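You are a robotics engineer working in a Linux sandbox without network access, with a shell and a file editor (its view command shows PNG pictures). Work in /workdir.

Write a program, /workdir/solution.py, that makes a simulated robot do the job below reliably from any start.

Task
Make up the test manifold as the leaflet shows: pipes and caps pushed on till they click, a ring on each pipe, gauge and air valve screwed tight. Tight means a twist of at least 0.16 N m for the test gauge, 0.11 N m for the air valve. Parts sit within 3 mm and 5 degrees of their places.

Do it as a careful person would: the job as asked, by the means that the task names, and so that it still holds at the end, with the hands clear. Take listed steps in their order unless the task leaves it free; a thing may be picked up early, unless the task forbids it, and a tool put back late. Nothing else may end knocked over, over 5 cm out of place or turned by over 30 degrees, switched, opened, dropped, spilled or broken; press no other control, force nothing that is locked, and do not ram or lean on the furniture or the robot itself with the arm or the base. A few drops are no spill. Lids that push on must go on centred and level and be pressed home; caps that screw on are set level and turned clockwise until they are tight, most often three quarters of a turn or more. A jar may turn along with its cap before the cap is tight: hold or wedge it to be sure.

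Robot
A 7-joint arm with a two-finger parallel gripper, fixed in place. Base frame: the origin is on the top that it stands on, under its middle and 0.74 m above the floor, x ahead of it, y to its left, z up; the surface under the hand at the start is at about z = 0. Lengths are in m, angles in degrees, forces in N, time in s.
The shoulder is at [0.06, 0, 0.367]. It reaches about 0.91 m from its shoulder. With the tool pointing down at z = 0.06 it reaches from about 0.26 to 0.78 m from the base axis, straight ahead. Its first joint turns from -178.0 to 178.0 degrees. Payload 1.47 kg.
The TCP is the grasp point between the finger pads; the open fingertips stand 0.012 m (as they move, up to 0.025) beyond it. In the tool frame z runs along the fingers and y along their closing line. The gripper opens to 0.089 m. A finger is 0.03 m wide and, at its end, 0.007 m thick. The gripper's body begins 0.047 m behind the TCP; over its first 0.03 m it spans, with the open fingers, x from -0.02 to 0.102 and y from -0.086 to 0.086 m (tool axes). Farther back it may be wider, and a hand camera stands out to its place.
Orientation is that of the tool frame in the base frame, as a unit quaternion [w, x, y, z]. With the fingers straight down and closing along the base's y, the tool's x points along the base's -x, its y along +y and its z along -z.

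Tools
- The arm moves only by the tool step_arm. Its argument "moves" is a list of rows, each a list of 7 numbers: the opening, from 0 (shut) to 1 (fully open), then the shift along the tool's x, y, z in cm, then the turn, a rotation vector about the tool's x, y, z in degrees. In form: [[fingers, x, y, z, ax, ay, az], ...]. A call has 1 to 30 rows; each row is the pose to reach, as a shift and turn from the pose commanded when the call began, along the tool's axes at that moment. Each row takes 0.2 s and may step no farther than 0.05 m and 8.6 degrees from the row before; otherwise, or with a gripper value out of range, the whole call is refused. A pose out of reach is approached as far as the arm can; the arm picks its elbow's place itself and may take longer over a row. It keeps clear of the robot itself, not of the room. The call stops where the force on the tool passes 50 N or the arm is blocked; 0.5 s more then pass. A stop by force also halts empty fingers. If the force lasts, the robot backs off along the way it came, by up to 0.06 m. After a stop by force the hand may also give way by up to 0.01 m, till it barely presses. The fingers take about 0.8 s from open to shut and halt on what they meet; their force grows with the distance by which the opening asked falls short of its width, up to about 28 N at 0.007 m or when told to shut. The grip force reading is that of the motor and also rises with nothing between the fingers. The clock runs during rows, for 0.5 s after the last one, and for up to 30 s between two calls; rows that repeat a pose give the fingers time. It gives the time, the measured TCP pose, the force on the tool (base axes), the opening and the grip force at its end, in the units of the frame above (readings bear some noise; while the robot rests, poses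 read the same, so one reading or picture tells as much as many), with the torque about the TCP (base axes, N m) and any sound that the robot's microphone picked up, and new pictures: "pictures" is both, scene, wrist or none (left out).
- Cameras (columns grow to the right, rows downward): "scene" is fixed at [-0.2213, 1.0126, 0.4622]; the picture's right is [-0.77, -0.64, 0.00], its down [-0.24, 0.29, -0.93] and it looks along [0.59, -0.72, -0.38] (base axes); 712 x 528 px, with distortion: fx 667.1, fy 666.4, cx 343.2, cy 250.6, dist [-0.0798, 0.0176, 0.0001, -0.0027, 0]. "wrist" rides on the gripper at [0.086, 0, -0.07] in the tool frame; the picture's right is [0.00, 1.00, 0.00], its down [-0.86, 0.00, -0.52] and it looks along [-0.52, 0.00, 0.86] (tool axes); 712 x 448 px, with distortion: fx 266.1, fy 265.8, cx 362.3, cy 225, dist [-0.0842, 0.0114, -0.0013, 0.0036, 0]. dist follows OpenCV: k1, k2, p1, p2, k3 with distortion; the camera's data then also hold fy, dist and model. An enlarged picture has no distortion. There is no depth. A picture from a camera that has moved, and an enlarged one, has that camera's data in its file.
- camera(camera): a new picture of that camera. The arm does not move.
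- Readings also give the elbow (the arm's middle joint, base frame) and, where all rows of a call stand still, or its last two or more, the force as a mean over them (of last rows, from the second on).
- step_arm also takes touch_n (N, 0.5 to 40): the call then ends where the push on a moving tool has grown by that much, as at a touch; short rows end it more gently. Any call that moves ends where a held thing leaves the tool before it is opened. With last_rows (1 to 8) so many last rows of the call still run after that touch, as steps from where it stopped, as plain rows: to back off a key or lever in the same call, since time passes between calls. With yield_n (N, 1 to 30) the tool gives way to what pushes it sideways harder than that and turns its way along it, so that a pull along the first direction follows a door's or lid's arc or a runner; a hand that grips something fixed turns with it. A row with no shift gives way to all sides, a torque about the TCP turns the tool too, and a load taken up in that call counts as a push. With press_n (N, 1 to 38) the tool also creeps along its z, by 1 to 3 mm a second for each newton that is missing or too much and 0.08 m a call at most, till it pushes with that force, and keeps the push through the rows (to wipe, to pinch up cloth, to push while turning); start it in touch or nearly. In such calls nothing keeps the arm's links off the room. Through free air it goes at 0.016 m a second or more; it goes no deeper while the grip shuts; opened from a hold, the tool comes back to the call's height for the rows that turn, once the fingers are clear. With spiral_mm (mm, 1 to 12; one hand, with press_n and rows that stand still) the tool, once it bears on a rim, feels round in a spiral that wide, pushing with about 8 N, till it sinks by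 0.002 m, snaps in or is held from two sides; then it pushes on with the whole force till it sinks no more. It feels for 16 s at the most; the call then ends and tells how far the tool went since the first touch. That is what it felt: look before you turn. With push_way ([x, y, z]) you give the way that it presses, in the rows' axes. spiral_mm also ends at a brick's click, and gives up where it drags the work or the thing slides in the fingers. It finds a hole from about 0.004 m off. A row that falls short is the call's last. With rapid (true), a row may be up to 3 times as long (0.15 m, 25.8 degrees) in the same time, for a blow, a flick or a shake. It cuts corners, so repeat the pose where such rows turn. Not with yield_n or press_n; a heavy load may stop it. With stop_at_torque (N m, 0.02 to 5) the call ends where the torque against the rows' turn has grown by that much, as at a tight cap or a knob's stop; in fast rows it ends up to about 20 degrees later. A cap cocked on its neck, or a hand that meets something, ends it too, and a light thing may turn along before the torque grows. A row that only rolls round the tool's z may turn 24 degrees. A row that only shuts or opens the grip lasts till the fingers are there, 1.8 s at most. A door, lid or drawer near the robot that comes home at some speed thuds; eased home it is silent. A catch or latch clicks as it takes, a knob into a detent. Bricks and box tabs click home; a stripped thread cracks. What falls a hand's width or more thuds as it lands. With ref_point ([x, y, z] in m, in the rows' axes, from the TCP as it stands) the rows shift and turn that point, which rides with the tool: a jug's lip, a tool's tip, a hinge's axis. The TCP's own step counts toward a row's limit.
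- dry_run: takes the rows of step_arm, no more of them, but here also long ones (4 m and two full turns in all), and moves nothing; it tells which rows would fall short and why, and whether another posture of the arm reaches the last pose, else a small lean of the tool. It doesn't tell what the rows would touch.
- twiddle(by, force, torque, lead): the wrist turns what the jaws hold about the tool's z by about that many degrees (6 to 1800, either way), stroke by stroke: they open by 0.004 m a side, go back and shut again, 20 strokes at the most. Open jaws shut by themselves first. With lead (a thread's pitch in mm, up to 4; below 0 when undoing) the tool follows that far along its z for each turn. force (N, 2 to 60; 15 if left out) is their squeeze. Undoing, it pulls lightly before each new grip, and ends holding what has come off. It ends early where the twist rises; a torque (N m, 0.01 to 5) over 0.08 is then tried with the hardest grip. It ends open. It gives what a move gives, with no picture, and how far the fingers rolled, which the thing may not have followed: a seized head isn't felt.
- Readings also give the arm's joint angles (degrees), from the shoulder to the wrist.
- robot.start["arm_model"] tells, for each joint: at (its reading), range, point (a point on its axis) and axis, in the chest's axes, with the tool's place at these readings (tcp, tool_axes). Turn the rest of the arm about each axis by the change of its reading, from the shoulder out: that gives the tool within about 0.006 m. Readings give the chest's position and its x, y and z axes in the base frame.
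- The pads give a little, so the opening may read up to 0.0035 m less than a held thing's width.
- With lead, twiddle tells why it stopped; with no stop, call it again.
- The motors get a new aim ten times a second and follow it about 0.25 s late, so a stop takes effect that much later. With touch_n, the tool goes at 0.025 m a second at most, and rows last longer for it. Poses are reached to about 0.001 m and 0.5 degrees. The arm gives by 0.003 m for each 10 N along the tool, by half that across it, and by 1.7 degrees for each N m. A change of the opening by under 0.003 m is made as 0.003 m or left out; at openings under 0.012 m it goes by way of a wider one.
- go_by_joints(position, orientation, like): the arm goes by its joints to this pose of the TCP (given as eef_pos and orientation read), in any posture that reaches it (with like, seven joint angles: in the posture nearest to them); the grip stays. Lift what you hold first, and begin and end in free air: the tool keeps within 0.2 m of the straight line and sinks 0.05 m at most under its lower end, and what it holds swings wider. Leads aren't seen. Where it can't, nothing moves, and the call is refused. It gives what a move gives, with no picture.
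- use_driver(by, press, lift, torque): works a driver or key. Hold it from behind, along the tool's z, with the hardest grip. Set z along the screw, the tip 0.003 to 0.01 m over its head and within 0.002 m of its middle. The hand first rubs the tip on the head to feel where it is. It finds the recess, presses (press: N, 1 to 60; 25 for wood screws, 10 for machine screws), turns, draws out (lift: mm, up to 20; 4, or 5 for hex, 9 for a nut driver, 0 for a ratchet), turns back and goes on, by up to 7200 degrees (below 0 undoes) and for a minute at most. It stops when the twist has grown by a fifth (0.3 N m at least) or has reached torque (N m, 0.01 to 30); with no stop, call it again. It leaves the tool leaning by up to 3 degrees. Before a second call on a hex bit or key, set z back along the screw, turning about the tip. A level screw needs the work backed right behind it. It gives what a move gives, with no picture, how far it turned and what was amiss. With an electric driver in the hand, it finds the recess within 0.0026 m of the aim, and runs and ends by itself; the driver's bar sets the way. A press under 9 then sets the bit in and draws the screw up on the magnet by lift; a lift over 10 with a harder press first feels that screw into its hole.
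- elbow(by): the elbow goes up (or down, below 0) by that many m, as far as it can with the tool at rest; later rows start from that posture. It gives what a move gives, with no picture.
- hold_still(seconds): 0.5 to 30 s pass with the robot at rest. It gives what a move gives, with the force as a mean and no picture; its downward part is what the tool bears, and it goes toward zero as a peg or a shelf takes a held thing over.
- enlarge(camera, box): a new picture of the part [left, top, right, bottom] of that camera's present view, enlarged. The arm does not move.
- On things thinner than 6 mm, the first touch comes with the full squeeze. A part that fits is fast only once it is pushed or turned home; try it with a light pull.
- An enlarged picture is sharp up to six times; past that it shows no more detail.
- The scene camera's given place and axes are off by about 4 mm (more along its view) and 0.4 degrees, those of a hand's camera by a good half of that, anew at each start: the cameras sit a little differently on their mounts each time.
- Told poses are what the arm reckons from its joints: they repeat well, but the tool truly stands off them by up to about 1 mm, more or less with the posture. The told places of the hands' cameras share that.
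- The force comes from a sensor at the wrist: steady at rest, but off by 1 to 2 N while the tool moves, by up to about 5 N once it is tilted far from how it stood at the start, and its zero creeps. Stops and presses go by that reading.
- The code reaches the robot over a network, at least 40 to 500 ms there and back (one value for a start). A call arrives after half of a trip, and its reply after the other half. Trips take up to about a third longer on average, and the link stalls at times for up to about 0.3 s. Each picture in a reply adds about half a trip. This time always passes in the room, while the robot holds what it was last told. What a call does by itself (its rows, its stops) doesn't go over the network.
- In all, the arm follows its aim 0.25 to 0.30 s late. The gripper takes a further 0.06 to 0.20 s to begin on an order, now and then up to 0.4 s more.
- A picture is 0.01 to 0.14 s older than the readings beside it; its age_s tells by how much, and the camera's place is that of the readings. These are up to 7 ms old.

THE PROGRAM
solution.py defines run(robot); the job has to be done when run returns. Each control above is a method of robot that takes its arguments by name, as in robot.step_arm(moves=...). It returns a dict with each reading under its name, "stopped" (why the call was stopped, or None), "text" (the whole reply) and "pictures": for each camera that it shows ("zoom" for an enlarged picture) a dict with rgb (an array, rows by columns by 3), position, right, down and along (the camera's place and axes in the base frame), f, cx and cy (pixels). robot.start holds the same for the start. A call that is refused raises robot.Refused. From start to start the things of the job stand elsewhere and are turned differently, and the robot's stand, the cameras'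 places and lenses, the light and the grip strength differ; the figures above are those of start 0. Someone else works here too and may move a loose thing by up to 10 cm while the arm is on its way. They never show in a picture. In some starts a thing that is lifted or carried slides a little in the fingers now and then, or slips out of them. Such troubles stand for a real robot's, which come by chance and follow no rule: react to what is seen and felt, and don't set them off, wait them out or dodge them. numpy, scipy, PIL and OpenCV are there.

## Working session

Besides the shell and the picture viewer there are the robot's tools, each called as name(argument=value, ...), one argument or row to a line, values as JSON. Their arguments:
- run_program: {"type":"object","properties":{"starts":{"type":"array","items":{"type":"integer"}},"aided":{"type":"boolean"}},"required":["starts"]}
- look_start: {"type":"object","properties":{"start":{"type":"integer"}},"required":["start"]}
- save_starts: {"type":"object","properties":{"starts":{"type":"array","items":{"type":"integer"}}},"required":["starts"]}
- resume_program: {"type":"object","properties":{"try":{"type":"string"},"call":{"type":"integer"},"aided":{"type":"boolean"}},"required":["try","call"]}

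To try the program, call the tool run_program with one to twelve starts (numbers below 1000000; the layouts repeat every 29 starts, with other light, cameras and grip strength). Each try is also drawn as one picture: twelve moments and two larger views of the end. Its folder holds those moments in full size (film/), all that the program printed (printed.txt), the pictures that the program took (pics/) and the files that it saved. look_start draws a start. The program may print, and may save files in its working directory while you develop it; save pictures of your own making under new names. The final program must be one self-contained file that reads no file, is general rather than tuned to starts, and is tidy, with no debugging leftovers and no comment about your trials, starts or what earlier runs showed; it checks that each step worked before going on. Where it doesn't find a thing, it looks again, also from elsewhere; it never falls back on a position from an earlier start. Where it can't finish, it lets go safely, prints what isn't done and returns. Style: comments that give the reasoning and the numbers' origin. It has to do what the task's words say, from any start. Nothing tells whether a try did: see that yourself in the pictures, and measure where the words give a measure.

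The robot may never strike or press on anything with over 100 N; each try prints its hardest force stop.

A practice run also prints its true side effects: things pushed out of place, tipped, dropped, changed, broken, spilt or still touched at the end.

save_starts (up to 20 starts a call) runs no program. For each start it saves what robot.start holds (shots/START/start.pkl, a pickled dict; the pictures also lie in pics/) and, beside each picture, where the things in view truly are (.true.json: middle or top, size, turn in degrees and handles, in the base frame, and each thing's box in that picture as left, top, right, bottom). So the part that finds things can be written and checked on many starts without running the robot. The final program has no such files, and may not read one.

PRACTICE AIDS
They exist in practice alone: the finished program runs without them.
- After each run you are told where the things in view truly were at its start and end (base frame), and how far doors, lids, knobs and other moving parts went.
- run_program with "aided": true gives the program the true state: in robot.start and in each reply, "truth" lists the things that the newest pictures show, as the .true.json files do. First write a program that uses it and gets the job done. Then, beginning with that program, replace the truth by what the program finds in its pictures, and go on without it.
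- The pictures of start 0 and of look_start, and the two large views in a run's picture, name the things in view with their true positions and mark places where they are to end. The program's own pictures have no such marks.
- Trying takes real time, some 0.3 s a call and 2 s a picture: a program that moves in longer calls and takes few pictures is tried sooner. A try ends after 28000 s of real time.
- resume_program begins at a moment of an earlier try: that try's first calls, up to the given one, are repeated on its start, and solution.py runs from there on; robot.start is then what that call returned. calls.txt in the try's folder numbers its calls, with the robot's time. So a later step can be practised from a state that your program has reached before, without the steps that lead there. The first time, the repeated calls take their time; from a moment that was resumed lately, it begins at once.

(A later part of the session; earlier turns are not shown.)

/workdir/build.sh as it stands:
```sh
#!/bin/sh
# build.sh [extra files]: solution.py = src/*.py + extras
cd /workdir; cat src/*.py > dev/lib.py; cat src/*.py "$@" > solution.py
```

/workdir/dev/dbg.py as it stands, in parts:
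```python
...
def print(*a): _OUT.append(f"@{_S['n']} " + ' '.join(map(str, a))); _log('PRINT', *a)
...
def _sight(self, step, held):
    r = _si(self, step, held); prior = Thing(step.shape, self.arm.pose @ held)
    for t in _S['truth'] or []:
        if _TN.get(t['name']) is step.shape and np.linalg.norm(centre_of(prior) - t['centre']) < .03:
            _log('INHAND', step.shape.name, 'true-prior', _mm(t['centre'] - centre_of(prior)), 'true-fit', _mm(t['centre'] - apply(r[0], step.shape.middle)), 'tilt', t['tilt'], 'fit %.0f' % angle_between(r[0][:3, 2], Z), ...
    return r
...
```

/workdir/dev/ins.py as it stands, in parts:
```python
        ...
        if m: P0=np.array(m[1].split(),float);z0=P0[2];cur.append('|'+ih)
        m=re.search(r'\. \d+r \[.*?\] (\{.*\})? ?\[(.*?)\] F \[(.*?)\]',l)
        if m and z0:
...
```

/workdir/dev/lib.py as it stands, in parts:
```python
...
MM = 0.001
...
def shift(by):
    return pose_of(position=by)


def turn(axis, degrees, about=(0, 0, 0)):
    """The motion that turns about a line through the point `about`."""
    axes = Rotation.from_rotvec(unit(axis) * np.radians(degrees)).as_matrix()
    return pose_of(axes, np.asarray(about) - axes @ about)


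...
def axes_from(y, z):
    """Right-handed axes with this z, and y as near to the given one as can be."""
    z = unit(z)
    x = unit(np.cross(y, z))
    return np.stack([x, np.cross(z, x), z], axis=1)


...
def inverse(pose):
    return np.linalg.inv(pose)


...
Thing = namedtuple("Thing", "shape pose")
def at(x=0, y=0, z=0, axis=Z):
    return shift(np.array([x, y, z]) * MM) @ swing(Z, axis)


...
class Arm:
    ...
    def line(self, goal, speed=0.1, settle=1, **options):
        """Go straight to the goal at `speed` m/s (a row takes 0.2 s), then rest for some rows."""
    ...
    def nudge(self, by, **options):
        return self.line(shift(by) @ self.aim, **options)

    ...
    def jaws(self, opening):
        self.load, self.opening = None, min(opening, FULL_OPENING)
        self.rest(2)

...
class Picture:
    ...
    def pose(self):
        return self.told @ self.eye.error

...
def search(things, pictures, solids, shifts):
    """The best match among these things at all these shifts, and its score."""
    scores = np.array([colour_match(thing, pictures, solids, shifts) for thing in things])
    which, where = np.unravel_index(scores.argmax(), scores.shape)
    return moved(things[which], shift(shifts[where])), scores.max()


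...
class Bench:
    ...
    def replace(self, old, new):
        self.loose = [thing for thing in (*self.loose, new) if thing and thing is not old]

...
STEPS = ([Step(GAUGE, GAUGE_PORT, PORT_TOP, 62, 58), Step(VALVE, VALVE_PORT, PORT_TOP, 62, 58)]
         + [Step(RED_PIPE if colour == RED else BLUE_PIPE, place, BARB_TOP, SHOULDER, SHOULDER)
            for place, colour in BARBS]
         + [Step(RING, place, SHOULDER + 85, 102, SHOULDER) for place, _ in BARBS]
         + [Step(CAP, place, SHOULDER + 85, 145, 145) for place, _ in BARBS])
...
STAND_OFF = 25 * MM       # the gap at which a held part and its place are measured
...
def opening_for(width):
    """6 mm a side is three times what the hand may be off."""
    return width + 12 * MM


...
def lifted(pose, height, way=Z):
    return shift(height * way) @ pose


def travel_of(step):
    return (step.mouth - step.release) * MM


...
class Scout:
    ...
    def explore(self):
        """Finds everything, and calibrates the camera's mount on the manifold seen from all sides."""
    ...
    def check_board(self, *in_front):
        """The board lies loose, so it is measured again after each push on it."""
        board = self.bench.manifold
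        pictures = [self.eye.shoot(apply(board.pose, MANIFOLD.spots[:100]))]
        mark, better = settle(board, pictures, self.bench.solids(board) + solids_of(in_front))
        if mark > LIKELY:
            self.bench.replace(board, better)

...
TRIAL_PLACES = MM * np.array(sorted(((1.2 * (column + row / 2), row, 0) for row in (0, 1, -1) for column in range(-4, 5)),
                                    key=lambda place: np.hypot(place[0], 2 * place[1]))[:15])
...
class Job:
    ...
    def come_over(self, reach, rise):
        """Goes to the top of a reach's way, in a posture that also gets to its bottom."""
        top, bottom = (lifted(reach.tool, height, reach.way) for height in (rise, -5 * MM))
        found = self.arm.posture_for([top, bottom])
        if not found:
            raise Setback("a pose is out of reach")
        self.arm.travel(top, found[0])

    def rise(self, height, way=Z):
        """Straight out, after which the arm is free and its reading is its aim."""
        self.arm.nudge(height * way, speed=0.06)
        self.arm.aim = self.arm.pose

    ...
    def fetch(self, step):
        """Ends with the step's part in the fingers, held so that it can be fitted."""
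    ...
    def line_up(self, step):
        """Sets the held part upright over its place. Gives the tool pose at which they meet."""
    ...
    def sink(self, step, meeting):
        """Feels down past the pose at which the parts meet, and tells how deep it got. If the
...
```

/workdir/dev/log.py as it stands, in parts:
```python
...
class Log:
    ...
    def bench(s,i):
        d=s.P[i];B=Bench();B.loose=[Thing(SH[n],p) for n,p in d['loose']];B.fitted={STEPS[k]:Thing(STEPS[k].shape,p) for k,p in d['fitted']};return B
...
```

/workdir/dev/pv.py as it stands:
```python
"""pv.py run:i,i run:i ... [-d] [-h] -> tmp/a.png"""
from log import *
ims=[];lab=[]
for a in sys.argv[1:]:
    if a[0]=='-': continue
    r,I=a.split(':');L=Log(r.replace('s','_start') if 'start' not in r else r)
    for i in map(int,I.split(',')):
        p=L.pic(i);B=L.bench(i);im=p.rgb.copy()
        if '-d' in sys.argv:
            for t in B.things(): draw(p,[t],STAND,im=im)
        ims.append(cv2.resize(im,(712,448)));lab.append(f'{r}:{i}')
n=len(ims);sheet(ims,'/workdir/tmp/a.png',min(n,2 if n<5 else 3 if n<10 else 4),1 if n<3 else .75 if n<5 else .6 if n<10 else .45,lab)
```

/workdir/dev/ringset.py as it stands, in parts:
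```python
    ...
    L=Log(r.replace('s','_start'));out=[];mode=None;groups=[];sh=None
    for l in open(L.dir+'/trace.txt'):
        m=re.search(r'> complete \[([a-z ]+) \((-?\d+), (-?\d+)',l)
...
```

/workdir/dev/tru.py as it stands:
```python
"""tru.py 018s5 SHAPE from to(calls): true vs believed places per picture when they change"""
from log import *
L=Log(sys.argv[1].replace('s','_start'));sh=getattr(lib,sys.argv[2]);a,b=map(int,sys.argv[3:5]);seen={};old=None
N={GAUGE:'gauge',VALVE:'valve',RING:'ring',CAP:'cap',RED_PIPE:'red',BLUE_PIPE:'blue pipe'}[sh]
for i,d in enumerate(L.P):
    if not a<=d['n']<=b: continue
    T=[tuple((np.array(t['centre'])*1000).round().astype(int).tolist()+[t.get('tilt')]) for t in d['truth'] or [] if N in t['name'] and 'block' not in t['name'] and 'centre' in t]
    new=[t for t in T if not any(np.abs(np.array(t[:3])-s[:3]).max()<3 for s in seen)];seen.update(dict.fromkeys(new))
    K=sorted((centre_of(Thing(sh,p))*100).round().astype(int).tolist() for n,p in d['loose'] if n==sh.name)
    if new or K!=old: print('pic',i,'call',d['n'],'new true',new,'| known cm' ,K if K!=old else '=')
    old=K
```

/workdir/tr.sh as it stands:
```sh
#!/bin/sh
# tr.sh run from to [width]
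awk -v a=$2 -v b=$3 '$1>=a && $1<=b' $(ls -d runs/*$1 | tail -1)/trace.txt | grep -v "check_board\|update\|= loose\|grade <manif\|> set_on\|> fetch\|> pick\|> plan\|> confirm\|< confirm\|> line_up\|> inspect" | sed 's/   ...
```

run_program(
  starts=[13,14,15,17,19,20],
  aided=true,
)

```text
start 13: the program ran to its end; ended at 1552 s after 1066 calls; force stops 0; side effects: none; picture: runs/019_start13/film.png
truly, at the start (base frame, m): black crimp ring middle [0.106, 0.368, 0.004], turned -10.0 degrees; black crimp ring middle [0.24, 0.454, 0.004], turned 46.0 degrees; black crimp ring middle [0.23, 0.514, 0.004], turned 169.0 degrees; black crimp ring middle [0.489, 0.66, 0.004], turned -6.0 degrees; blue pipe stub middle [0.387, 0.535, 0.061], turned -74.0 degrees; blue pipe stub middle [0.458, 0.504, 0.061], turned -74.0 degrees; red pipe stub middle [0.4, 0.487, 0.061], turned -74.0 degrees; red pipe stub middle [0.444, 0.552, 0.061], turned -74.0 degrees; push-fit cap middle [0.238, 0.09, 0.014], turned -155.0 degrees; push-fit cap middle [0.27, 0.03, 0.014], turned 58.0 degrees; push-fit cap middle [0.23, 0.184, 0.014], turned 136.0 degrees; push-fit cap middle [0.259, -0.065, 0.014], turned 102.0 degrees; test gauge middle [0.32, -0.194, 0.012], turned -175.0 degrees; air valve middle [0.473, 0.184, 0.009], turned 42.0 degrees; gauge block middle [0.42, -0.01, 0.01], turned -90.0 degrees; manifold board middle [0.35, 0.27, 0.041], turned -90.0 degrees
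truly, at the end (base frame, m): black crimp ring middle [0.106, 0.368, 0.004], turned -10.0 degrees; black crimp ring middle [0.24, 0.454, 0.004], turned 46.0 degrees; black crimp ring middle [0.23, 0.514, 0.004], turned 169.0 degrees; black crimp ring middle [0.489, 0.66, 0.004], turned -6.0 degrees; blue pipe stub middle [0.387, 0.535, 0.061], turned -74.0 degrees; blue pipe stub middle [0.458, 0.504, 0.061], turned -74.0 degrees; red pipe stub middle [0.4, 0.487, 0.061], turned -74.0 degrees; red pipe stub middle [0.444, 0.552, 0.061], turned -74.0 degrees; push-fit cap middle [0.238, 0.09, 0.014], turned -155.0 degrees; push-fit cap middle [0.27, 0.03, 0.014], turned 58.0 degrees; push-fit cap middle [0.23, 0.184, 0.014], turned 136.0 degrees; push-fit cap middle [0.259, -0.065, 0.014], turned 102.0 degrees; test gauge middle [0.33, -0.185, 0.022], turned 135.0 degrees; air valve middle [0.473, 0.184, 0.009], turned 42.0 degrees; manifold board middle [0.35, 0.27, 0.041], turned -90.0 degrees; leaflet middle [0.624, 0.312, 0.133], turned -93.0 degrees
@50 test gauge: the part slipped out of the fingers
@186 test gauge: the test gauge does not go on
@327 test gauge: the test gauge does not go on
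@470 test gauge: the test gauge does not go on
@612 test gauge: the test gauge does not go on
@755 test gauge: the test gauge does not go on
@898 test gauge: the test gauge does not go on
@1040 test gauge: the test gauge does not go on
@1066 Stopped: the test gauge could not be fitted. Not done: test gauge, air valve, red pipe, red pipe, blue pipe, blue pipe, ring, ring, ring, ring, cap, cap, cap, cap.
calls 1066 pics 102 robot 1552s cpu 116s real 1262s

start 14: the program ran to its end; ended at 2060 s after 1014 calls; force stops 0; side effects: none; picture: runs/019_start14/film.png
truly, at the start (base frame, m): black crimp ring middle [0.264, 0.192, 0.004], turned 132.0 degrees; black crimp ring middle [0.352, 0.133, 0.004], turned -77.0 degrees; black crimp ring middle [0.537, -0.138, 0.004], turned -66.0 degrees; black crimp ring middle [0.365, 0.058, 0.004], turned 135.0 degrees; blue pipe stub middle [0.512, 0.123, 0.061], turned -115.0 degrees; blue pipe stub middle [0.545, 0.052, 0.061], turned -115.0 degrees; red pipe stub middle [0.491, 0.078, 0.061], turned -115.0 degrees; red pipe stub middle [0.566, 0.098, 0.061], turned -115.0 degrees; push-fit cap middle [0.431, -0.248, 0.014], turned -144.0 degrees; push-fit cap middle [0.209, -0.121, 0.014], turned -158.0 degrees; push-fit cap middle [0.085, -0.152, 0.014], turned 71.0 degrees; push-fit cap middle [0.178, -0.24, 0.014], turned -49.0 degrees; test gauge middle [0.275, 0.006, 0.012], turned -68.0 degrees; air valve middle [0.364, -0.339, 0.009], turned -109.0 degrees; leaflet middle [0.588, -0.313, 0.133], turned -134.0 degrees; manifold board middle [0.368, -0.127, 0.041], turned -135.0 degrees
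truly, at the end (base frame, m): black crimp ring middle [0.264, 0.192, 0.004], turned 132.0 degrees; black crimp ring middle [0.352, 0.133, 0.004], turned -77.0 degrees; black crimp ring middle [0.537, -0.138, 0.004], turned -66.0 degrees; black crimp ring middle [0.365, 0.058, 0.004], turned 135.0 degrees; blue pipe stub middle [0.512, 0.123, 0.061], turned -115.0 degrees; blue pipe stub middle [0.545, 0.052, 0.061], turned -115.0 degrees; red pipe stub middle [0.491, 0.078, 0.061], turned -115.0 degrees; red pipe stub middle [0.377, -0.16, 0.125], turned 48.0 degrees; push-fit cap middle [0.431, -0.248, 0.014], turned -144.0 degrees; push-fit cap middle [0.209, -0.121, 0.014], turned -158.0 degrees; push-fit cap middle [0.085, -0.152, 0.014], turned 71.0 degrees; push-fit cap middle [0.178, -0.24, 0.014], turned -49.0 degrees; test gauge middle [0.437, -0.092, 0.097], turned -133.0 degrees; air valve middle [0.407, -0.006, 0.083], turned -110.0 degrees; manifold board middle [0.364, -0.115, 0.041], turned -132.0 degrees; leaflet middle [0.588, -0.313, 0.133], turned -134.0 degrees
@171 test gauge: the test gauge does not go on
@333 test gauge: the test gauge does not go on
@668 air valve: the air valve does not go on
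@837 air valve: the air valve does not go on
@1006 all last):
  File "solution.py", line 2009, in run
    try: _run(_Robot(robot))
         ~~~~^^^^^^^^^^^^^^^
  File "solution.py", line 1921, in run
    job.complete(left[0])
    ~~~~~~~~~~~~^^^^^^^^^
  File "solution.py", line 1952, in g
    try: r = f(self, *a, **k)
             ~^^^^^^^^^^^^^^^
  File "solution.py", line 1899, in complete
    if self.secure(step):
       ~~~~~~~~~~~^^^^^^
  File "solution.py", line 1952, in g
    try: r = f(self, *a, **k)
             ~^^^^^^^^^^^^^^^
  File "solution.py", line 1864, in secure
    part = self.scout.inspect(step)
  File "solution.py", line 1952, in g
    try: r = f(self, *a, **k)
             ~^^^^^^^^^^^^^^^
  File "solution.py", line 1595, in inspect
    heights = grid([0], [0], range(step.mouth - step.home)) * MM
                             ~~~~~^^^^^^^^^^^^^^^^^^^^^^^^
TypeError: 'float' object cannot be interpreted as an integer

calls 1006 pics 81 robot 2060s cpu 124s real 1571s

start 15: the program ran to its end; ended at 1438 s after 850 calls; force stops 0; side effects: none; picture: runs/019_start15/film.png
truly, at the start (base frame, m): black crimp ring middle [0.426, 0.449, 0.004], turned 138.0 degrees; black crimp ring middle [0.226, 0.391, 0.004], turned 25.0 degrees; black crimp ring middle [0.372, 0.457, 0.004], turned -78.0 degrees; black crimp ring middle [0.459, 0.329, 0.004], turned 152.0 degrees; blue pipe stub middle [0.33, 0.379, 0.061], turned -120.0 degrees; blue pipe stub middle [0.357, 0.306, 0.061], turned -120.0 degrees; red pipe stub middle [0.305, 0.336, 0.061], turned -120.0 degrees; red pipe stub middle [0.382, 0.349, 0.061], turned -120.0 degrees; push-fit cap middle [0.282, -0.217, 0.014], turned -1.0 degrees; push-fit cap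 middle [0.209, -0.198, 0.014], turned -38.0 degrees; push-fit cap middle [0.338, -0.201, 0.014], turned 52.0 degrees; push-fit cap middle [0.206, -0.25, 0.014], turned -73.0 degrees; test gauge middle [0.404, -0.351, 0.012], turned 92.0 degrees; air valve middle [0.524, -0.172, 0.009], turned -8.0 degrees; manifold board middle [0.35, 0.07, 0.041], turned -90.0 degrees; peg block middle [0.343, 0.343, 0.017], turned -120.0 degrees
truly, at the end (base frame, m): black crimp ring middle [0.426, 0.449, 0.004], turned 138.0 degrees; black crimp ring middle [0.226, 0.391, 0.004], turned 25.0 degrees; black crimp ring middle [0.372, 0.457, 0.004], turned -78.0 degrees; black crimp ring middle [0.459, 0.329, 0.004], turned 152.0 degrees; blue pipe stub middle [0.33, 0.379, 0.061], turned -120.0 degrees; blue pipe stub middle [0.357, 0.306, 0.061], turned -120.0 degrees; red pipe stub middle [0.305, 0.336, 0.061], turned -120.0 degrees; red pipe stub middle [0.381, 0.045, 0.126], turned 153.0 degrees; push-fit cap middle [0.282, -0.217, 0.014], turned -1.0 degrees; push-fit cap middle [0.209, -0.198, 0.014], turned -38.0 degrees; push-fit cap middle [0.338, -0.201, 0.014], turned 52.0 degrees; test gauge middle [0.376, 0.135, 0.097], turned -84.0 degrees; air valve middle [0.294, 0.176, 0.083], turned 97.0 degrees; manifold board middle [0.34, 0.068, 0.041], turned -87.0 degrees; leaflet middle [0.623, 0.119, 0.133], turned -84.0 degrees; gauge block middle [0.42, -0.21, 0.01], turned -90.0 degrees
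@164 test gauge: the test gauge does not go on
@499 air valve: the air valve does not go on
@656 air valve: the air valve does not go on
@850 all last):
  File "solution.py", line 2009, in run
    try: _run(_Robot(robot))
         ~~~~^^^^^^^^^^^^^^^
  File "solution.py", line 1921, in run
    job.complete(left[0])
    ~~~~~~~~~~~~^^^^^^^^^
  File "solution.py", line 1952, in g
    try: r = f(self, *a, **k)
             ~^^^^^^^^^^^^^^^
  File "solution.py", line 1899, in complete
    if self.secure(step):
       ~~~~~~~~~~~^^^^^^
  File "solution.py", line 1952, in g
    try: r = f(self, *a, **k)
             ~^^^^^^^^^^^^^^^
  File "solution.py", line 1864, in secure
    part = self.scout.inspect(step)
  File "solution.py", line 1952, in g
    try: r = f(self, *a, **k)
             ~^^^^^^^^^^^^^^^
  File "solution.py", line 1595, in inspect
    heights = grid([0], [0], range(step.mouth - step.home)) * MM
                             ~~~~~^^^^^^^^^^^^^^^^^^^^^^^^
TypeError: 'float' object cannot be interpreted as an integer

calls 850 pics 69 robot 1438s cpu 145s real 1237s

start 17: the program ran to its end; ended at 2055 s after 1173 calls; force stops 0; side effects: none; picture: runs/019_start17/film.png
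truly, at the start (base frame, m): black crimp ring middle [0.362, 0.343, 0.004], turned -178.0 degrees; black crimp ring middle [0.308, 0.051, 0.004], turned 169.0 degrees; black crimp ring middle [0.35, -0.238, 0.004], turned 131.0 degrees; black crimp ring middle [0.378, -0.074, 0.004], turned 42.0 degrees; blue pipe stub middle [0.327, 0.127, 0.061], turned -42.0 degrees; blue pipe stub middle [0.405, 0.139, 0.061], turned -42.0 degrees; red pipe stub middle [0.365, 0.094, 0.061], turned -42.0 degrees; red pipe stub middle [0.367, 0.172, 0.061], turned -42.0 degrees; push-fit cap middle [0.6, -0.375, 0.014], turned -157.0 degrees; push-fit cap middle [0.389, -0.21, 0.014], turned 176.0 degrees; push-fit cap middle [0.552, 0.128, 0.014], turned -58.0 degrees; push-fit cap middle [0.664, -0.234, 0.014], turned 158.0 degrees; test gauge middle [0.553, -0.325, 0.012], turned 142.0 degrees; air valve middle [0.738, -0.093, 0.009], turned 26.0 degrees; manifold board middle [0.552, -0.057, 0.041], turned -45.0 degrees; peg block middle [0.366, 0.133, 0.017], turned -42.0 degrees
truly, at the end (base frame, m): black crimp ring middle [0.308, 0.051, 0.004], turned 169.0 degrees; black crimp ring middle [0.35, -0.238, 0.004], turned 131.0 degrees; black crimp ring middle [0.378, -0.074, 0.004], turned 42.0 degrees; blue pipe stub middle [0.327, 0.127, 0.061], turned -42.0 degrees; blue pipe stub middle [0.405, 0.139, 0.061], turned -42.0 degrees; red pipe stub middle [0.365, 0.094, 0.061], turned -42.0 degrees; red pipe stub middle [0.578, -0.047, 0.125], turned 141.0 degrees; push-fit cap middle [0.6, -0.375, 0.014], turned -157.0 degrees; push-fit cap middle [0.389, -0.21, 0.014], turned 176.0 degrees; push-fit cap middle [0.552, 0.128, 0.014], turned -58.0 degrees; push-fit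 cap middle [0.664, -0.234, 0.014], turned 158.0 degrees; test gauge middle [0.508, 0.01, 0.097], turned -53.0 degrees; air valve middle [0.423, -0.023, 0.083], turned 179.0 degrees; manifold board middle [0.533, -0.062, 0.041], turned -39.0 degrees; leaflet middle [0.736, 0.153, 0.133], turned -44.0 degrees; gauge block middle [0.799, -0.205, 0.01], turned -45.0 degrees
@177 test gauge: the test gauge does not go on
@332 test gauge: the test gauge does not go on
@490 test gauge: the test gauge does not go on
@651 test gauge: the test gauge does not go on
@813 test gauge: the test gauge does not go on
@1172 all last):
  File "solution.py", line 2009, in run
    try: _run(_Robot(robot))
         ~~~~^^^^^^^^^^^^^^^
  File "solution.py", line 1921, in run
    job.complete(left[0])
    ~~~~~~~~~~~~^^^^^^^^^
  File "solution.py", line 1952, in g
    try: r = f(self, *a, **k)
             ~^^^^^^^^^^^^^^^
  File "solution.py", line 1899, in complete
    if self.secure(step):
       ~~~~~~~~~~~^^^^^^
  File "solution.py", line 1952, in g
    try: r = f(self, *a, **k)
             ~^^^^^^^^^^^^^^^
  File "solution.py", line 1864, in secure
    part = self.scout.inspect(step)
  File "solution.py", line 1952, in g
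    try: r = f(self, *a, **k)
             ~^^^^^^^^^^^^^^^
  File "solution.py", line 1595, in inspect
    heights = grid([0], [0], range(step.mouth - step.home)) * MM
                             ~~~~~^^^^^^^^^^^^^^^^^^^^^^^^
TypeError: 'float' object cannot be interpreted as an integer

calls 1172 pics 95 robot 2055s cpu 170s real 1599s

start 19: the program ran to its end; ended at 2569 s after 1366 calls; force stops 0; side effects: none; picture: runs/019_start19/film.png
truly, at the start (base frame, m): black crimp ring middle [0.352, 0.245, 0.004], turned -158.0 degrees; black crimp ring middle [0.302, 0.107, 0.004], turned -8.0 degrees; black crimp ring middle [0.259, -0.168, 0.004], turned 167.0 degrees; black crimp ring middle [0.333, -0.126, 0.004], turned 108.0 degrees; blue pipe stub middle [0.393, 0.177, 0.061], turned -57.0 degrees; blue pipe stub middle [0.47, 0.168, 0.061], turned -57.0 degrees; red pipe stub middle [0.42, 0.135, 0.061], turned -57.0 degrees; red pipe stub middle [0.443, 0.21, 0.061], turned -57.0 degrees; push-fit cap middle [0.484, -0.194, 0.014], turned 130.0 degrees; push-fit cap middle [0.766, -0.072, 0.014], turned 140.0 degrees; push-fit cap middle [0.654, -0.382, 0.014], turned 73.0 degrees; push-fit cap middle [0.677, -0.294, 0.014], turned -19.0 degrees; test gauge middle [0.685, -0.009, 0.012], turned 51.0 degrees; air valve middle [0.727, -0.347, 0.009], turned -8.0 degrees; peg block middle [0.431, 0.172, 0.017], turned -57.0 degrees; manifold board middle [0.552, -0.057, 0.041], turned -45.0 degrees
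truly, at the end (base frame, m): black crimp ring middle [0.352, 0.245, 0.004], turned -158.0 degrees; black crimp ring middle [0.302, 0.107, 0.004], turned -8.0 degrees; black crimp ring middle [0.259, -0.168, 0.004], turned 167.0 degrees; black crimp ring middle [0.333, -0.126, 0.004], turned 108.0 degrees; blue pipe stub middle [0.393, 0.177, 0.061], turned -57.0 degrees; blue pipe stub middle [0.47, 0.168, 0.061], turned -57.0 degrees; red pipe stub middle [0.42, 0.135, 0.061], turned -57.0 degrees; red pipe stub middle [0.571, -0.046, 0.125], turned -128.0 degrees; push-fit cap middle [0.484, -0.194, 0.014], turned 130.0 degrees; push-fit cap middle [0.766, -0.072, 0.014], turned 140.0 degrees; push-fit cap middle [0.654, -0.382, 0.014], turned 73.0 degrees; push-fit cap middle [0.677, -0.294, 0.014], turned -19.0 degrees; test gauge middle [0.501, 0.01, 0.097], turned -38.0 degrees; air valve middle [0.416, -0.024, 0.083], turned 40.0 degrees; manifold board middle [0.527, -0.061, 0.041], turned -38.0 degrees; leaflet middle [0.742, 0.154, 0.133], turned -43.0 degrees
@196 test gauge: the test gauge does not go on
@357 test gauge: the test gauge does not go on
@521 test gauge: the test gauge does not go on
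@681 test gauge: the test gauge does not go on
@834 test gauge: the test gauge does not go on
@990 test gauge: the test gauge does not go on
@1366 all last):
  File "solution.py", line 2009, in run
    try: _run(_Robot(robot))
         ~~~~^^^^^^^^^^^^^^^
  File "solution.py", line 1921, in run
    job.complete(left[0])
    ~~~~~~~~~~~~^^^^^^^^^
  File "solution.py", line 1952, in g
    try: r = f(self, *a, **k)
             ~^^^^^^^^^^^^^^^
  File "solution.py", line 1899, in complete
    if self.secure(step):
       ~~~~~~~~~~~^^^^^^
  File "solution.py", line 1952, in g
    try: r = f(self, *a, **k)
             ~^^^^^^^^^^^^^^^
  File "solution.py", line 1864, in secure
    part = self.scout.inspect(step)
  File "solution.py", line 1952, in g
    try: r = f(self, *a, **k)
             ~^^^^^^^^^^^^^^^
  File "solution.py", line 1595, in inspect
    heights = grid([0], [0], range(step.mouth - step.home)) * MM
                             ~~~~~^^^^^^^^^^^^^^^^^^^^^^^^
TypeError: 'float' object cannot be interpreted as an integer

calls 1366 pics 106 robot 2569s cpu 138s real 1856s

start 20: the program ran to its end; ended at 2282 s after 1387 calls; force stops 0; side effects: none; picture: runs/019_start20/film.png
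truly, at the start (base frame, m): black crimp ring middle [0.174, 0.589, 0.004], turned 136.0 degrees; black crimp ring middle [0.132, 0.344, 0.004], turned 133.0 degrees; black crimp ring middle [0.162, 0.435, 0.004], turned -124.0 degrees; black crimp ring middle [0.444, 0.658, 0.004], turned 138.0 degrees; blue pipe stub middle [0.28, 0.616, 0.061], turned -88.0 degrees; blue pipe stub middle [0.342, 0.568, 0.061], turned -88.0 degrees; red pipe stub middle [0.282, 0.566, 0.061], turned -88.0 degrees; red pipe stub middle [0.34, 0.618, 0.061], turned -88.0 degrees; push-fit cap middle [0.412, 0.409, 0.014], turned -68.0 degrees; push-fit cap middle [0.43, 0.356, 0.014], turned -120.0 degrees; push-fit cap middle [0.496, -0.038, 0.014], turned -14.0 degrees; push-fit cap middle [0.468, 0.101, 0.014], turned 51.0 degrees; test gauge middle [0.277, -0.082, 0.012], turned 6.0 degrees; air valve middle [0.199, 0.108, 0.009], turned 82.0 degrees; manifold board middle [0.3, 0.32, 0.041], turned -90.0 degrees; gauge block middle [0.37, 0.04, 0.01], turned -90.0 degrees
truly, at the end (base frame, m): black crimp ring middle [0.174, 0.589, 0.004], turned 136.0 degrees; black crimp ring middle [0.132, 0.344, 0.004], turned 133.0 degrees; black crimp ring middle [0.162, 0.435, 0.004], turned -124.0 degrees; black crimp ring middle [0.444, 0.658, 0.004], turned 138.0 degrees; blue pipe stub middle [0.28, 0.616, 0.061], turned -88.0 degrees; blue pipe stub middle [0.342, 0.568, 0.061], turned -88.0 degrees; red pipe stub middle [0.282, 0.566, 0.061], turned -88.0 degrees; red pipe stub middle [0.34, 0.618, 0.061], turned -88.0 degrees; push-fit cap middle [0.412, 0.409, 0.014], turned -68.0 degrees; push-fit cap middle [0.43, 0.356, 0.014], turned -120.0 degrees; push-fit cap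 middle [0.496, -0.038, 0.014], turned -14.0 degrees; push-fit cap middle [0.468, 0.101, 0.014], turned 51.0 degrees; test gauge middle [0.346, 0.372, 0.097], turned -90.0 degrees; air valve middle [0.267, 0.418, 0.087], turned -152.0 degrees; thread tape spool middle [0.6, -0.1, 0.008], turned -90.0 degrees; gauge block middle [0.37, 0.04, 0.01], turned -90.0 degrees
@166 test gauge: the test gauge does not go on
@327 test gauge: the test gauge does not go on
@594 air valve: the air valve does not go on
@749 air valve: the air valve does not go on
@915 air valve: the air valve does not go on
@1065 air valve: the part slipped out of the fingers
@1142 air valve: no air valve is found that the hand can take
@1217 air valve: no air valve is found that the hand can take
@1285 air valve: no air valve is found that the hand can take
@1364 air valve: no air valve is found that the hand can take
@1382 Stopped: the air valve could not be fitted. Not done: air valve, red pipe, red pipe, blue pipe, blue pipe, ring, ring, ring, ring, cap, cap, cap, cap.
calls 1382 pics 169 robot 2282s cpu 165s real 1667s
```

```bash
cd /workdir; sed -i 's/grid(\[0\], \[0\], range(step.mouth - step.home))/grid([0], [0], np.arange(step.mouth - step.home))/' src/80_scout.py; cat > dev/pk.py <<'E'
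"""pk.py run first count: compact list of calls in start_thread, relative to meeting"""
import sys,re,glob,numpy as np
d=sorted(glob.glob(f'/workdir/runs/*{sys.argv[1].replace("s","_start")}'))[-1];k=-1;want=list(map(int,sys.argv[2].split(',')));N=int(sys.argv[3]);on=False
for l in open(d+'/trace.txt'):
    if 'OFFSET' in l: off=l.split('OFFSET')[1].strip()
    if 'INHAND' in l: ih=l.split('true-fit')[1].strip()
    m=re.search(r'\. \d+r \[.*?\] (\{.*\})? ?\[(.*?)\] F \[(.*?)\]',l)
    if m and not on: F0=np.array(m[3].split(),float)
    s=re.search(r'> start_thread \[(\w+ \w+).* P\[(.*?)\]z\[(.*?)\]',l)
    if s:
        k+=1;on=k in want;P0=np.array(s[2].split(),float);n=0
        if on: print('\n#',k,s[1],off,ih,'z',s[3],end='')
    if '< start_thread' in l:
        if on: print('\n=>',l.split()[4],n,end='')
        on=False
    if on and '> sink' in l: n+=1;n<=N and print('\n  ',end='')
    if on and m and 0<n<=N:
        P=np.array(m[2].split(),float)-P0;F=np.array(m[3].split(),float)-F0
        print(('T' if m[1] else '')+'(%.1f %.1f %.1f|%.0f %.0f %.1f)'%(*P,*F),end=' ')
print()
E
python dev/pk.py 019s13 0,2 4; python dev/pk.py 019s14 0,4 4; python dev/pk.py 019s19 2 4;  python dev/pk.py 019s15 3,5 4
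```

```text
# 0 test gauge [-0.5  0.9  0. ] [-0.4  2.  -0.8] tilt 8 fit 0 pic 20 z -0.11 -0.91 -0.39
  T(0.3 -0.2 0.4|-0 -0 1.1) (0.3 -0.5 4.4|-0 -0 -0.2) (-0.6 -0.9 4.0|-0 0 0.0) 
  T(-0.3 -0.7 0.3|0 -0 1.2) (-0.2 -0.8 4.2|-0 0 -0.2) (-0.6 1.1 4.6|-0 -0 -0.2) 
  T(-0.4 0.9 0.7|-0 -0 1.2) (-0.3 1.1 4.4|-0 -0 0.1) (-0.8 -0.6 4.7|0 0 0.0) 
  T(-0.7 -0.3 0.6|-0 0 1.0) (-0.8 -0.3 4.4|-0 0 0.2) (-0.9 0.4 4.4|-0 -0 0.1) 
=> False 15
# 2 test gauge [0. 0. 0.] [-0.3  2.  -0.3] tilt 8 fit 0 pic 32 z -0.12 -0.91 -0.39
  T(0.2 -0.1 0.4|-1 0 1.4) (0.1 -0.3 4.2|-0 -0 0.2) (-0.7 -1.1 4.2|-0 -0 0.4) 
  T(-0.3 -0.8 0.4|-0 -0 1.3) (-0.5 -0.9 4.2|-0 -0 -0.3) (-0.1 1.2 3.9|0 -0 0.0) 
  T(0.2 1.4 0.3|-0 -0 1.5) (0.3 1.5 4.3|-0 -0 0.3) (-1.0 -1.0 4.8|-0 -0 0.1) 
  T(-0.8 -1.1 0.4|-0 -0 1.0) (-0.9 -1.0 4.3|-0 -0 0.0) (-0.9 0.7 4.3|-0 -0 -0.2) 
=> False 15

# 0 test gauge [ 2.4 -0.5  0. ] [-0.6  0.3  1.5] tilt 0 fit 0 pic 13 z -0.16  0.77 -0.61
  T(-0.2 0.5 -1.5|-0 -0 0.8) T(-0.1 0.5 -1.5|-1 0 1.4) (0.1 0.2 3.9|0 0 0.0) (0.6 -1.1 3.7|0 -0 0.1) 
  T(0.5 -0.9 -0.7|-0 -0 1.2) (0.7 -0.9 4.3|0 -0 -0.1) (-0.8 0.8 4.1|0 -0 0.0) 
  T(-0.3 0.6 -1.7|-1 0 1.2) T(-0.5 0.5 -1.8|-0 -0 1.1) (-0.8 0.9 3.7|0 -0 -0.1) (-0.1 -2.1 3.6|0 0 0.1) 
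  T(0.0 -1.8 -0.6|-0 -0 1.0) (-0.5 -1.8 4.0|0 -0 0.0) (-0.5 -0.1 3.9|0 -0 0.0) 
=> False 15
# 4 test gauge [0. 0. 0.] [0.4 1.6 0.8] tilt 0 fit 0 pic 37 z -0.44  0.55 -0.71
  T(0.0 -0.1 -7.6|-0 -0 0.7) (-0.3 -0.1 -4.8|0 0 -0.4) (0.0 -0.1 7.0|0 -0 -0.3) (0.9 -0.4 6.7|0 -0 -0.3) 
  T(0.8 -0.5 -2.5|-0 0 -0.3) T(0.7 -1.0 -7.6|-0 0 1.1) (0.7 -1.0 -4.8|0 0 -0.9) (0.4 -0.8 7.3|0 0 -0.1) (-0.1 0.7 6.8|0 0 0.0) 
  T(0.3 -0.2 -7.3|1 -1 -2.3) (-0.7 0.7 -3.9|1 -0 -0.4) (-0.9 0.9 6.9|0 -0 -0.3) (-0.4 -1.1 6.7|0 -0 -0.1) 
  T(0.4 -0.7 -7.6|0 0 1.2) (-0.1 -1.6 -4.7|0 0 -0.2) (-0.4 -1.5 7.0|0 -0 -0.2) (-1.0 0.2 7.4|0 0 -0.3) 
=> False 15

# 2 test gauge [0. 0. 0.] [-2.2 -0.1 -0.4] tilt 0 fit 0 pic 26 z -0.55 -0.44 -0.71
  T(0.4 0.4 -7.0|-0 0 1.2) (0.1 0.0 -4.1|0 0 -0.3) (0.0 -0.2 7.0|-0 0 -0.1) (0.9 1.0 6.8|-0 0 0.2) 
  T(0.8 0.4 -6.8|0 0 0.9) (0.7 0.7 -4.2|0 0 -0.7) (0.5 0.5 6.9|-0 0 0.3) (-0.8 -0.5 7.0|-0 0 0.1) 
  T(0.1 0.2 -6.7|-0 0 1.1) (-0.7 -1.1 -3.8|1 1 -2.3) (-0.8 -0.8 6.7|-0 0 0.0) (0.9 0.0 6.6|-0 0 0.1) 
  T(0.6 0.1 -0.8|-1 0 0.5) (0.8 0.1 4.0|-0 0 -0.1) (0.7 -1.8 4.7|-0 0 0.1) 
=> False 15

# 3 test gauge [0. 0. 0.] [ 0.1 -3.2 -0.1] tilt 1 fit 1 pic 27 z -0.7   0.09 -0.71
  T(0.3 0.7 -7.2|-0 -0 1.8) (0.7 -0.3 -4.2|0 0 0.5) (0.3 -0.4 7.0|0 -0 0.2) (1.2 0.0 7.6|0 -0 0.2) 
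  T(1.0 0.6 -7.2|0 -0 1.4) (0.7 0.6 -4.3|0 0 0.3) (1.4 0.4 7.1|0 0 0.3) (-1.6 -0.1 7.0|0 0 0.3) 
  T(-1.2 -0.2 -0.7|1 0 0.5) (-1.7 -0.3 3.4|0 -0 0.0) (0.8 -0.4 3.3|0 -0 0.0) 
  T(1.0 -0.3 -6.6|0 1 1.4) (1.1 -0.1 -3.6|-0 0 0.4) (0.4 -0.9 7.3|0 0 0.3) (-0.3 -1.0 7.1|0 0 0.4) 
=> True 12
# 5 air valve [-1.   0.6  0. ] [ 3.5 -0.5 -1.2] tilt 0 fit 0 pic 37 z  0.14 -0.48 -0.87
  T(0.0 0.4 -4.6|-1 0 0.4) T(-0.2 0.5 -6.5|0 0 1.3) (0.0 0.5 -3.5|0 -0 0.6) (-0.5 -0.6 7.1|0 0 0.2) (-0.1 2.0 7.2|0 0 0.4) 
  T(-0.2 1.4 -6.3|-0 -0 0.3) (0.8 2.1 -3.2|-1 -0 -0.4) (0.1 1.5 7.3|0 -0 0.4) (0.0 -0.4 7.0|-0 -0 -0.2) 
  T(0.4 -0.2 0.2|-0 1 0.2) (0.3 -0.7 4.5|0 0 0.1) (0.9 0.8 4.2|0 -0 0.2) 
  T(0.4 1.0 -6.2|-0 0 1.0) (0.6 0.8 -3.2|-0 0 0.4) (0.5 0.7 7.1|0 -0 0.1) (1.1 -0.4 7.0|0 -0 -0.2) 
=> False 15
```

```bash
cd /workdir
cat > dev/e8.py <<'E'


def _exp(robot):
    job = Job(robot); A = job.arm; out = []
    job.scout.explore()
    def pull(tag, n=9):
        z0 = A.pose[2, 3]; s = ''
        for i in range(n):
            A.nudge(0.6 * MM * Z, speed=0.005, settle=2); f = A.force[2] - job.unloaded[2]
            s += f' {1000*(A.pose[2,3]-z0):.1f}/{f:.1f}'
            if f < -9: break
        out.append(tag + s)
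    for step in STEPS[:2]:
        job.fetch(step)
        fitting = job.planner.fitting(step, job.grip)
        job.come_over(fitting, travel_of(step) + STAND_OFF)
        for tilt, spin, extra in ((0, 0, 0), (0, 0, 3), (0, 8, 0), (4, 0, 0), (8, 0, 0), (0, 20, 0)):
            meeting = job.line_up(step); job.unloaded = A.force
            foot = (meeting @ inverse(job.grip.tool))[:3, 3]
            meeting = turn(meeting[:3, 1], tilt, foot) @ meeting
            A.line(lifted(meeting, 5 * MM))
            for off in TRIAL_PLACES[:7]:
                A.line(shift(axes_from(meeting[:3, 1], Z) @ off) @ lifted(meeting, 5 * MM))
                d = job.sink(step, meeting)
                if d > 4 * MM: break
                job.rise(4 * MM)
            if extra: A.nudge(-extra * MM * Z, speed=0.005, settle=3); A.nudge(extra * MM * Z, speed=0.005, settle=2)
            if spin: A.line(turn(Z, -spin, foot) @ A.aim, speed=0.02, settle=2)
            pull(f'{step.shape.name[-5:]} t{tilt} s{spin} x{extra} d{d*1000:.1f} f{A.force[2]-job.unloaded[2]:.1f}:')
            if spin == 20: break
            if spin: A.line(turn(Z, spin + 3, foot) @ A.pose, speed=0.02, settle=2)
            job.rise(meeting[2, 3] + STAND_OFF - A.pose[2, 3]); A.line(lifted(fitting.tool, travel_of(step) + STAND_OFF))
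            job.scout.check_board()
        A.line(A.pose, speed=0.02); job.sink(step, meeting)
        job.bench.fitted[step] = Thing(step.shape, at(*step.place, 62))
        A.jaws(opening_for(job.grip.width)); job.rise(0.06)
    open('e8.txt', 'w').write('\n'.join(out))
    _bi.print('\n'.join(out))
_run = _exp
E
./build.sh dev/dbg.py dev/e8.py
```

```text
(no output)
```

run_program(
  starts=[16],
  aided=true,
)

```text
start 16: the program ran to its end; ended at 469 s after 315 calls; force stops 0; side effects: none; picture: runs/020_start16/film.png
truly, at the start (base frame, m): black crimp ring middle [0.223, 0.371, 0.004], turned 149.0 degrees; black crimp ring middle [0.14, 0.34, 0.004], turned -29.0 degrees; black crimp ring middle [0.306, 0.43, 0.004], turned 32.0 degrees; black crimp ring middle [0.495, 0.271, 0.004], turned -176.0 degrees; blue pipe stub middle [0.394, 0.514, 0.061], turned -111.0 degrees; blue pipe stub middle [0.432, 0.446, 0.061], turned -111.0 degrees; red pipe stub middle [0.376, 0.467, 0.061], turned -111.0 degrees; red pipe stub middle [0.45, 0.492, 0.061], turned -111.0 degrees; push-fit cap middle [0.154, 0.265, 0.014], turned -102.0 degrees; push-fit cap middle [0.236, 0.287, 0.014], turned -57.0 degrees; push-fit cap middle [0.467, 0.067, 0.014], turned 95.0 degrees; push-fit cap middle [0.424, -0.12, 0.014], turned -148.0 degrees; test gauge middle [0.296, -0.154, 0.039], turned 152.0 degrees; air valve middle [0.259, -0.06, 0.009], turned 19.0 degrees; manifold board middle [0.35, 0.17, 0.041], turned -90.0 degrees; peg block middle [0.413, 0.48, 0.017], turned -111.0 degrees
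truly, at the end (base frame, m): black crimp ring middle [0.223, 0.371, 0.004], turned 149.0 degrees; black crimp ring middle [0.14, 0.34, 0.004], turned -29.0 degrees; black crimp ring middle [0.306, 0.43, 0.004], turned 32.0 degrees; black crimp ring middle [0.495, 0.271, 0.004], turned -176.0 degrees; blue pipe stub middle [0.394, 0.514, 0.061], turned -111.0 degrees; blue pipe stub middle [0.432, 0.446, 0.061], turned -111.0 degrees; red pipe stub middle [0.376, 0.467, 0.061], turned -111.0 degrees; red pipe stub middle [0.45, 0.492, 0.061], turned -111.0 degrees; push-fit cap middle [0.154, 0.265, 0.014], turned -102.0 degrees; push-fit cap middle [0.236, 0.287, 0.014], turned -57.0 degrees; push-fit cap middle [0.467, 0.067, 0.014], turned 95.0 degrees; push-fit cap middle [0.424, -0.12, 0.014], turned -148.0 degrees; test gauge middle [0.388, 0.235, 0.101], turned -116.0 degrees; air valve middle [0.307, 0.28, 0.087], turned -9.0 degrees; manifold board middle [0.348, 0.17, 0.041], turned -89.0 degrees; peg block middle [0.413, 0.48, 0.017], turned -111.0 degrees
gauge t0 s0 x0 d6.2 f1.3: 0.4/-2.1 1.3/-0.1 1.3/0.1 1.9/0.1 2.8/0.0 3.5/0.1 4.3/0.1 4.9/0.1 4.9/0.1
gauge t0 s0 x3 d6.4 f0.0: 0.0/-2.5 1.7/-2.4 2.1/-0.4 2.2/-0.3 2.9/-0.2 3.4/-0.2 4.5/-0.2 5.2/-0.1 5.8/-0.1
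gauge t0 s8 x0 d6.2 f0.8: 0.0/-2.1 0.0/-2.4 0.1/-5.4 0.1/-7.8 0.1/-8.2 0.1/-10.6
gauge t4 s0 x0 d4.9 f1.0: 0.8/-0.1 0.8/-0.2 1.4/-0.2 2.2/-0.0 2.8/0.0 3.6/-0.1 4.5/-0.1 4.4/-0.1 5.1/-0.1
gauge t8 s0 x0 d-0.4 f0.1: 0.4/-0.2 1.3/-0.0 2.0/-0.1 2.8/-0.1 2.7/-0.2 3.4/-0.1 4.1/-0.2 4.6/-0.2 5.4/-0.1
gauge t0 s20 x0 d5.9 f1.2: 0.8/-0.1 0.8/-0.1 1.5/-0.2 2.2/-0.2 3.1/-0.2 3.8/-0.1 4.5/-0.1 5.3/-0.1 5.3/-0.1
valve t0 s0 x0 d7.5 f0.7: 1.1/-1.0 0.9/0.1 2.0/0.1 2.0/0.1 2.7/-0.0 3.5/-0.2 3.5/-0.2 4.3/-0.2 5.3/-0.1
valve t0 s0 x3 d7.1 f0.6: 1.3/-1.5 0.9/0.2 1.9/0.2 1.9/0.2 2.6/0.2 3.7/0.0 3.7/0.0 4.5/0.1 5.2/-0.1
valve t0 s8 x0 d7.5 f1.2: 0.0/-3.1 0.1/-3.7 0.1/-7.8 0.1/-8.4 0.4/-11.4
valve t4 s0 x0 d7.3 f0.7: 1.2/-1.5 1.0/0.0 1.6/0.0 2.6/0.1 3.6/0.1 3.6/0.1 4.4/0.1 5.2/0.1 5.2/0.1
valve t8 s0 x0 d7.4 f0.2: 1.0/-1.5 2.0/-0.4 2.1/-0.3 2.7/-0.5 3.8/-0.4 3.7/-0.1 4.6/0.0 5.2/0.0 6.3/-0.2
valve t0 s20 x0 d7.9 f-3.9: 0.0/-4.2 0.0/-7.6 0.0/-8.4 0.0/-11.3

calls 315 pics 44 robot 469s cpu 45s real 332s
```

```bash
cd /workdir && export OMP_NUM_THREADS=1 OPENBLAS_NUM_THREADS=1; python dev/tru.py 019s13 GAUGE 0 215; ./tr.sh 019_start13 50 90 150 | grep "plan\|grade\|pic"; python dev/pv.py 019s13:18,19,20,32 -d
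```

```text
pic 0 call 4 new true [(320, -194, 12, 90)] | known cm []
pic 11 call 40 new true [] | known cm [[32, -19, 1]]
pic 13 call 55 new true [(333, -185, 22, 75)] | known cm []
pic 18 call 73 new true [] | known cm [[33, -18, 2]]
pic 20 call 87 new true [(390, 336, 134, 8)] | known cm []
pic 21 call 135 new true [(389, 341, 133, 8)] | known cm =
pic 25 call 197 new true [] | known cm [[33, -18, 2]]
55 . pic 13 [156, 0, 572, 262]
58 . pic 14 [186, 32, 540, 255]
61 . pic 15 [184, 32, 539, 256]
67 . pic 16 [184, 0, 540, 224]
70 . pic 17 [184, 0, 540, 224]
73 . pic 18 [226, 36, 500, 208]
73 < plan ((1.923 P[ 321.2 -173. 37.3]z[-0. -0. -1.]x136 G24 [ 0. 0. 1000.]) None)
77 . pic 19 [289, 187, 439, 282]
77 grade <test gauge [ 356.9 -209.9 5.5] tilt67.0 yaw135.4> 0.65
87 . pic 20 [291, 285, 436, 376]
87 INHAND test gauge true-prior [ 1. 1.3 -0.8] true-fit [-0.4 2. -0.8] tilt 8 fit 0 pic 20
```

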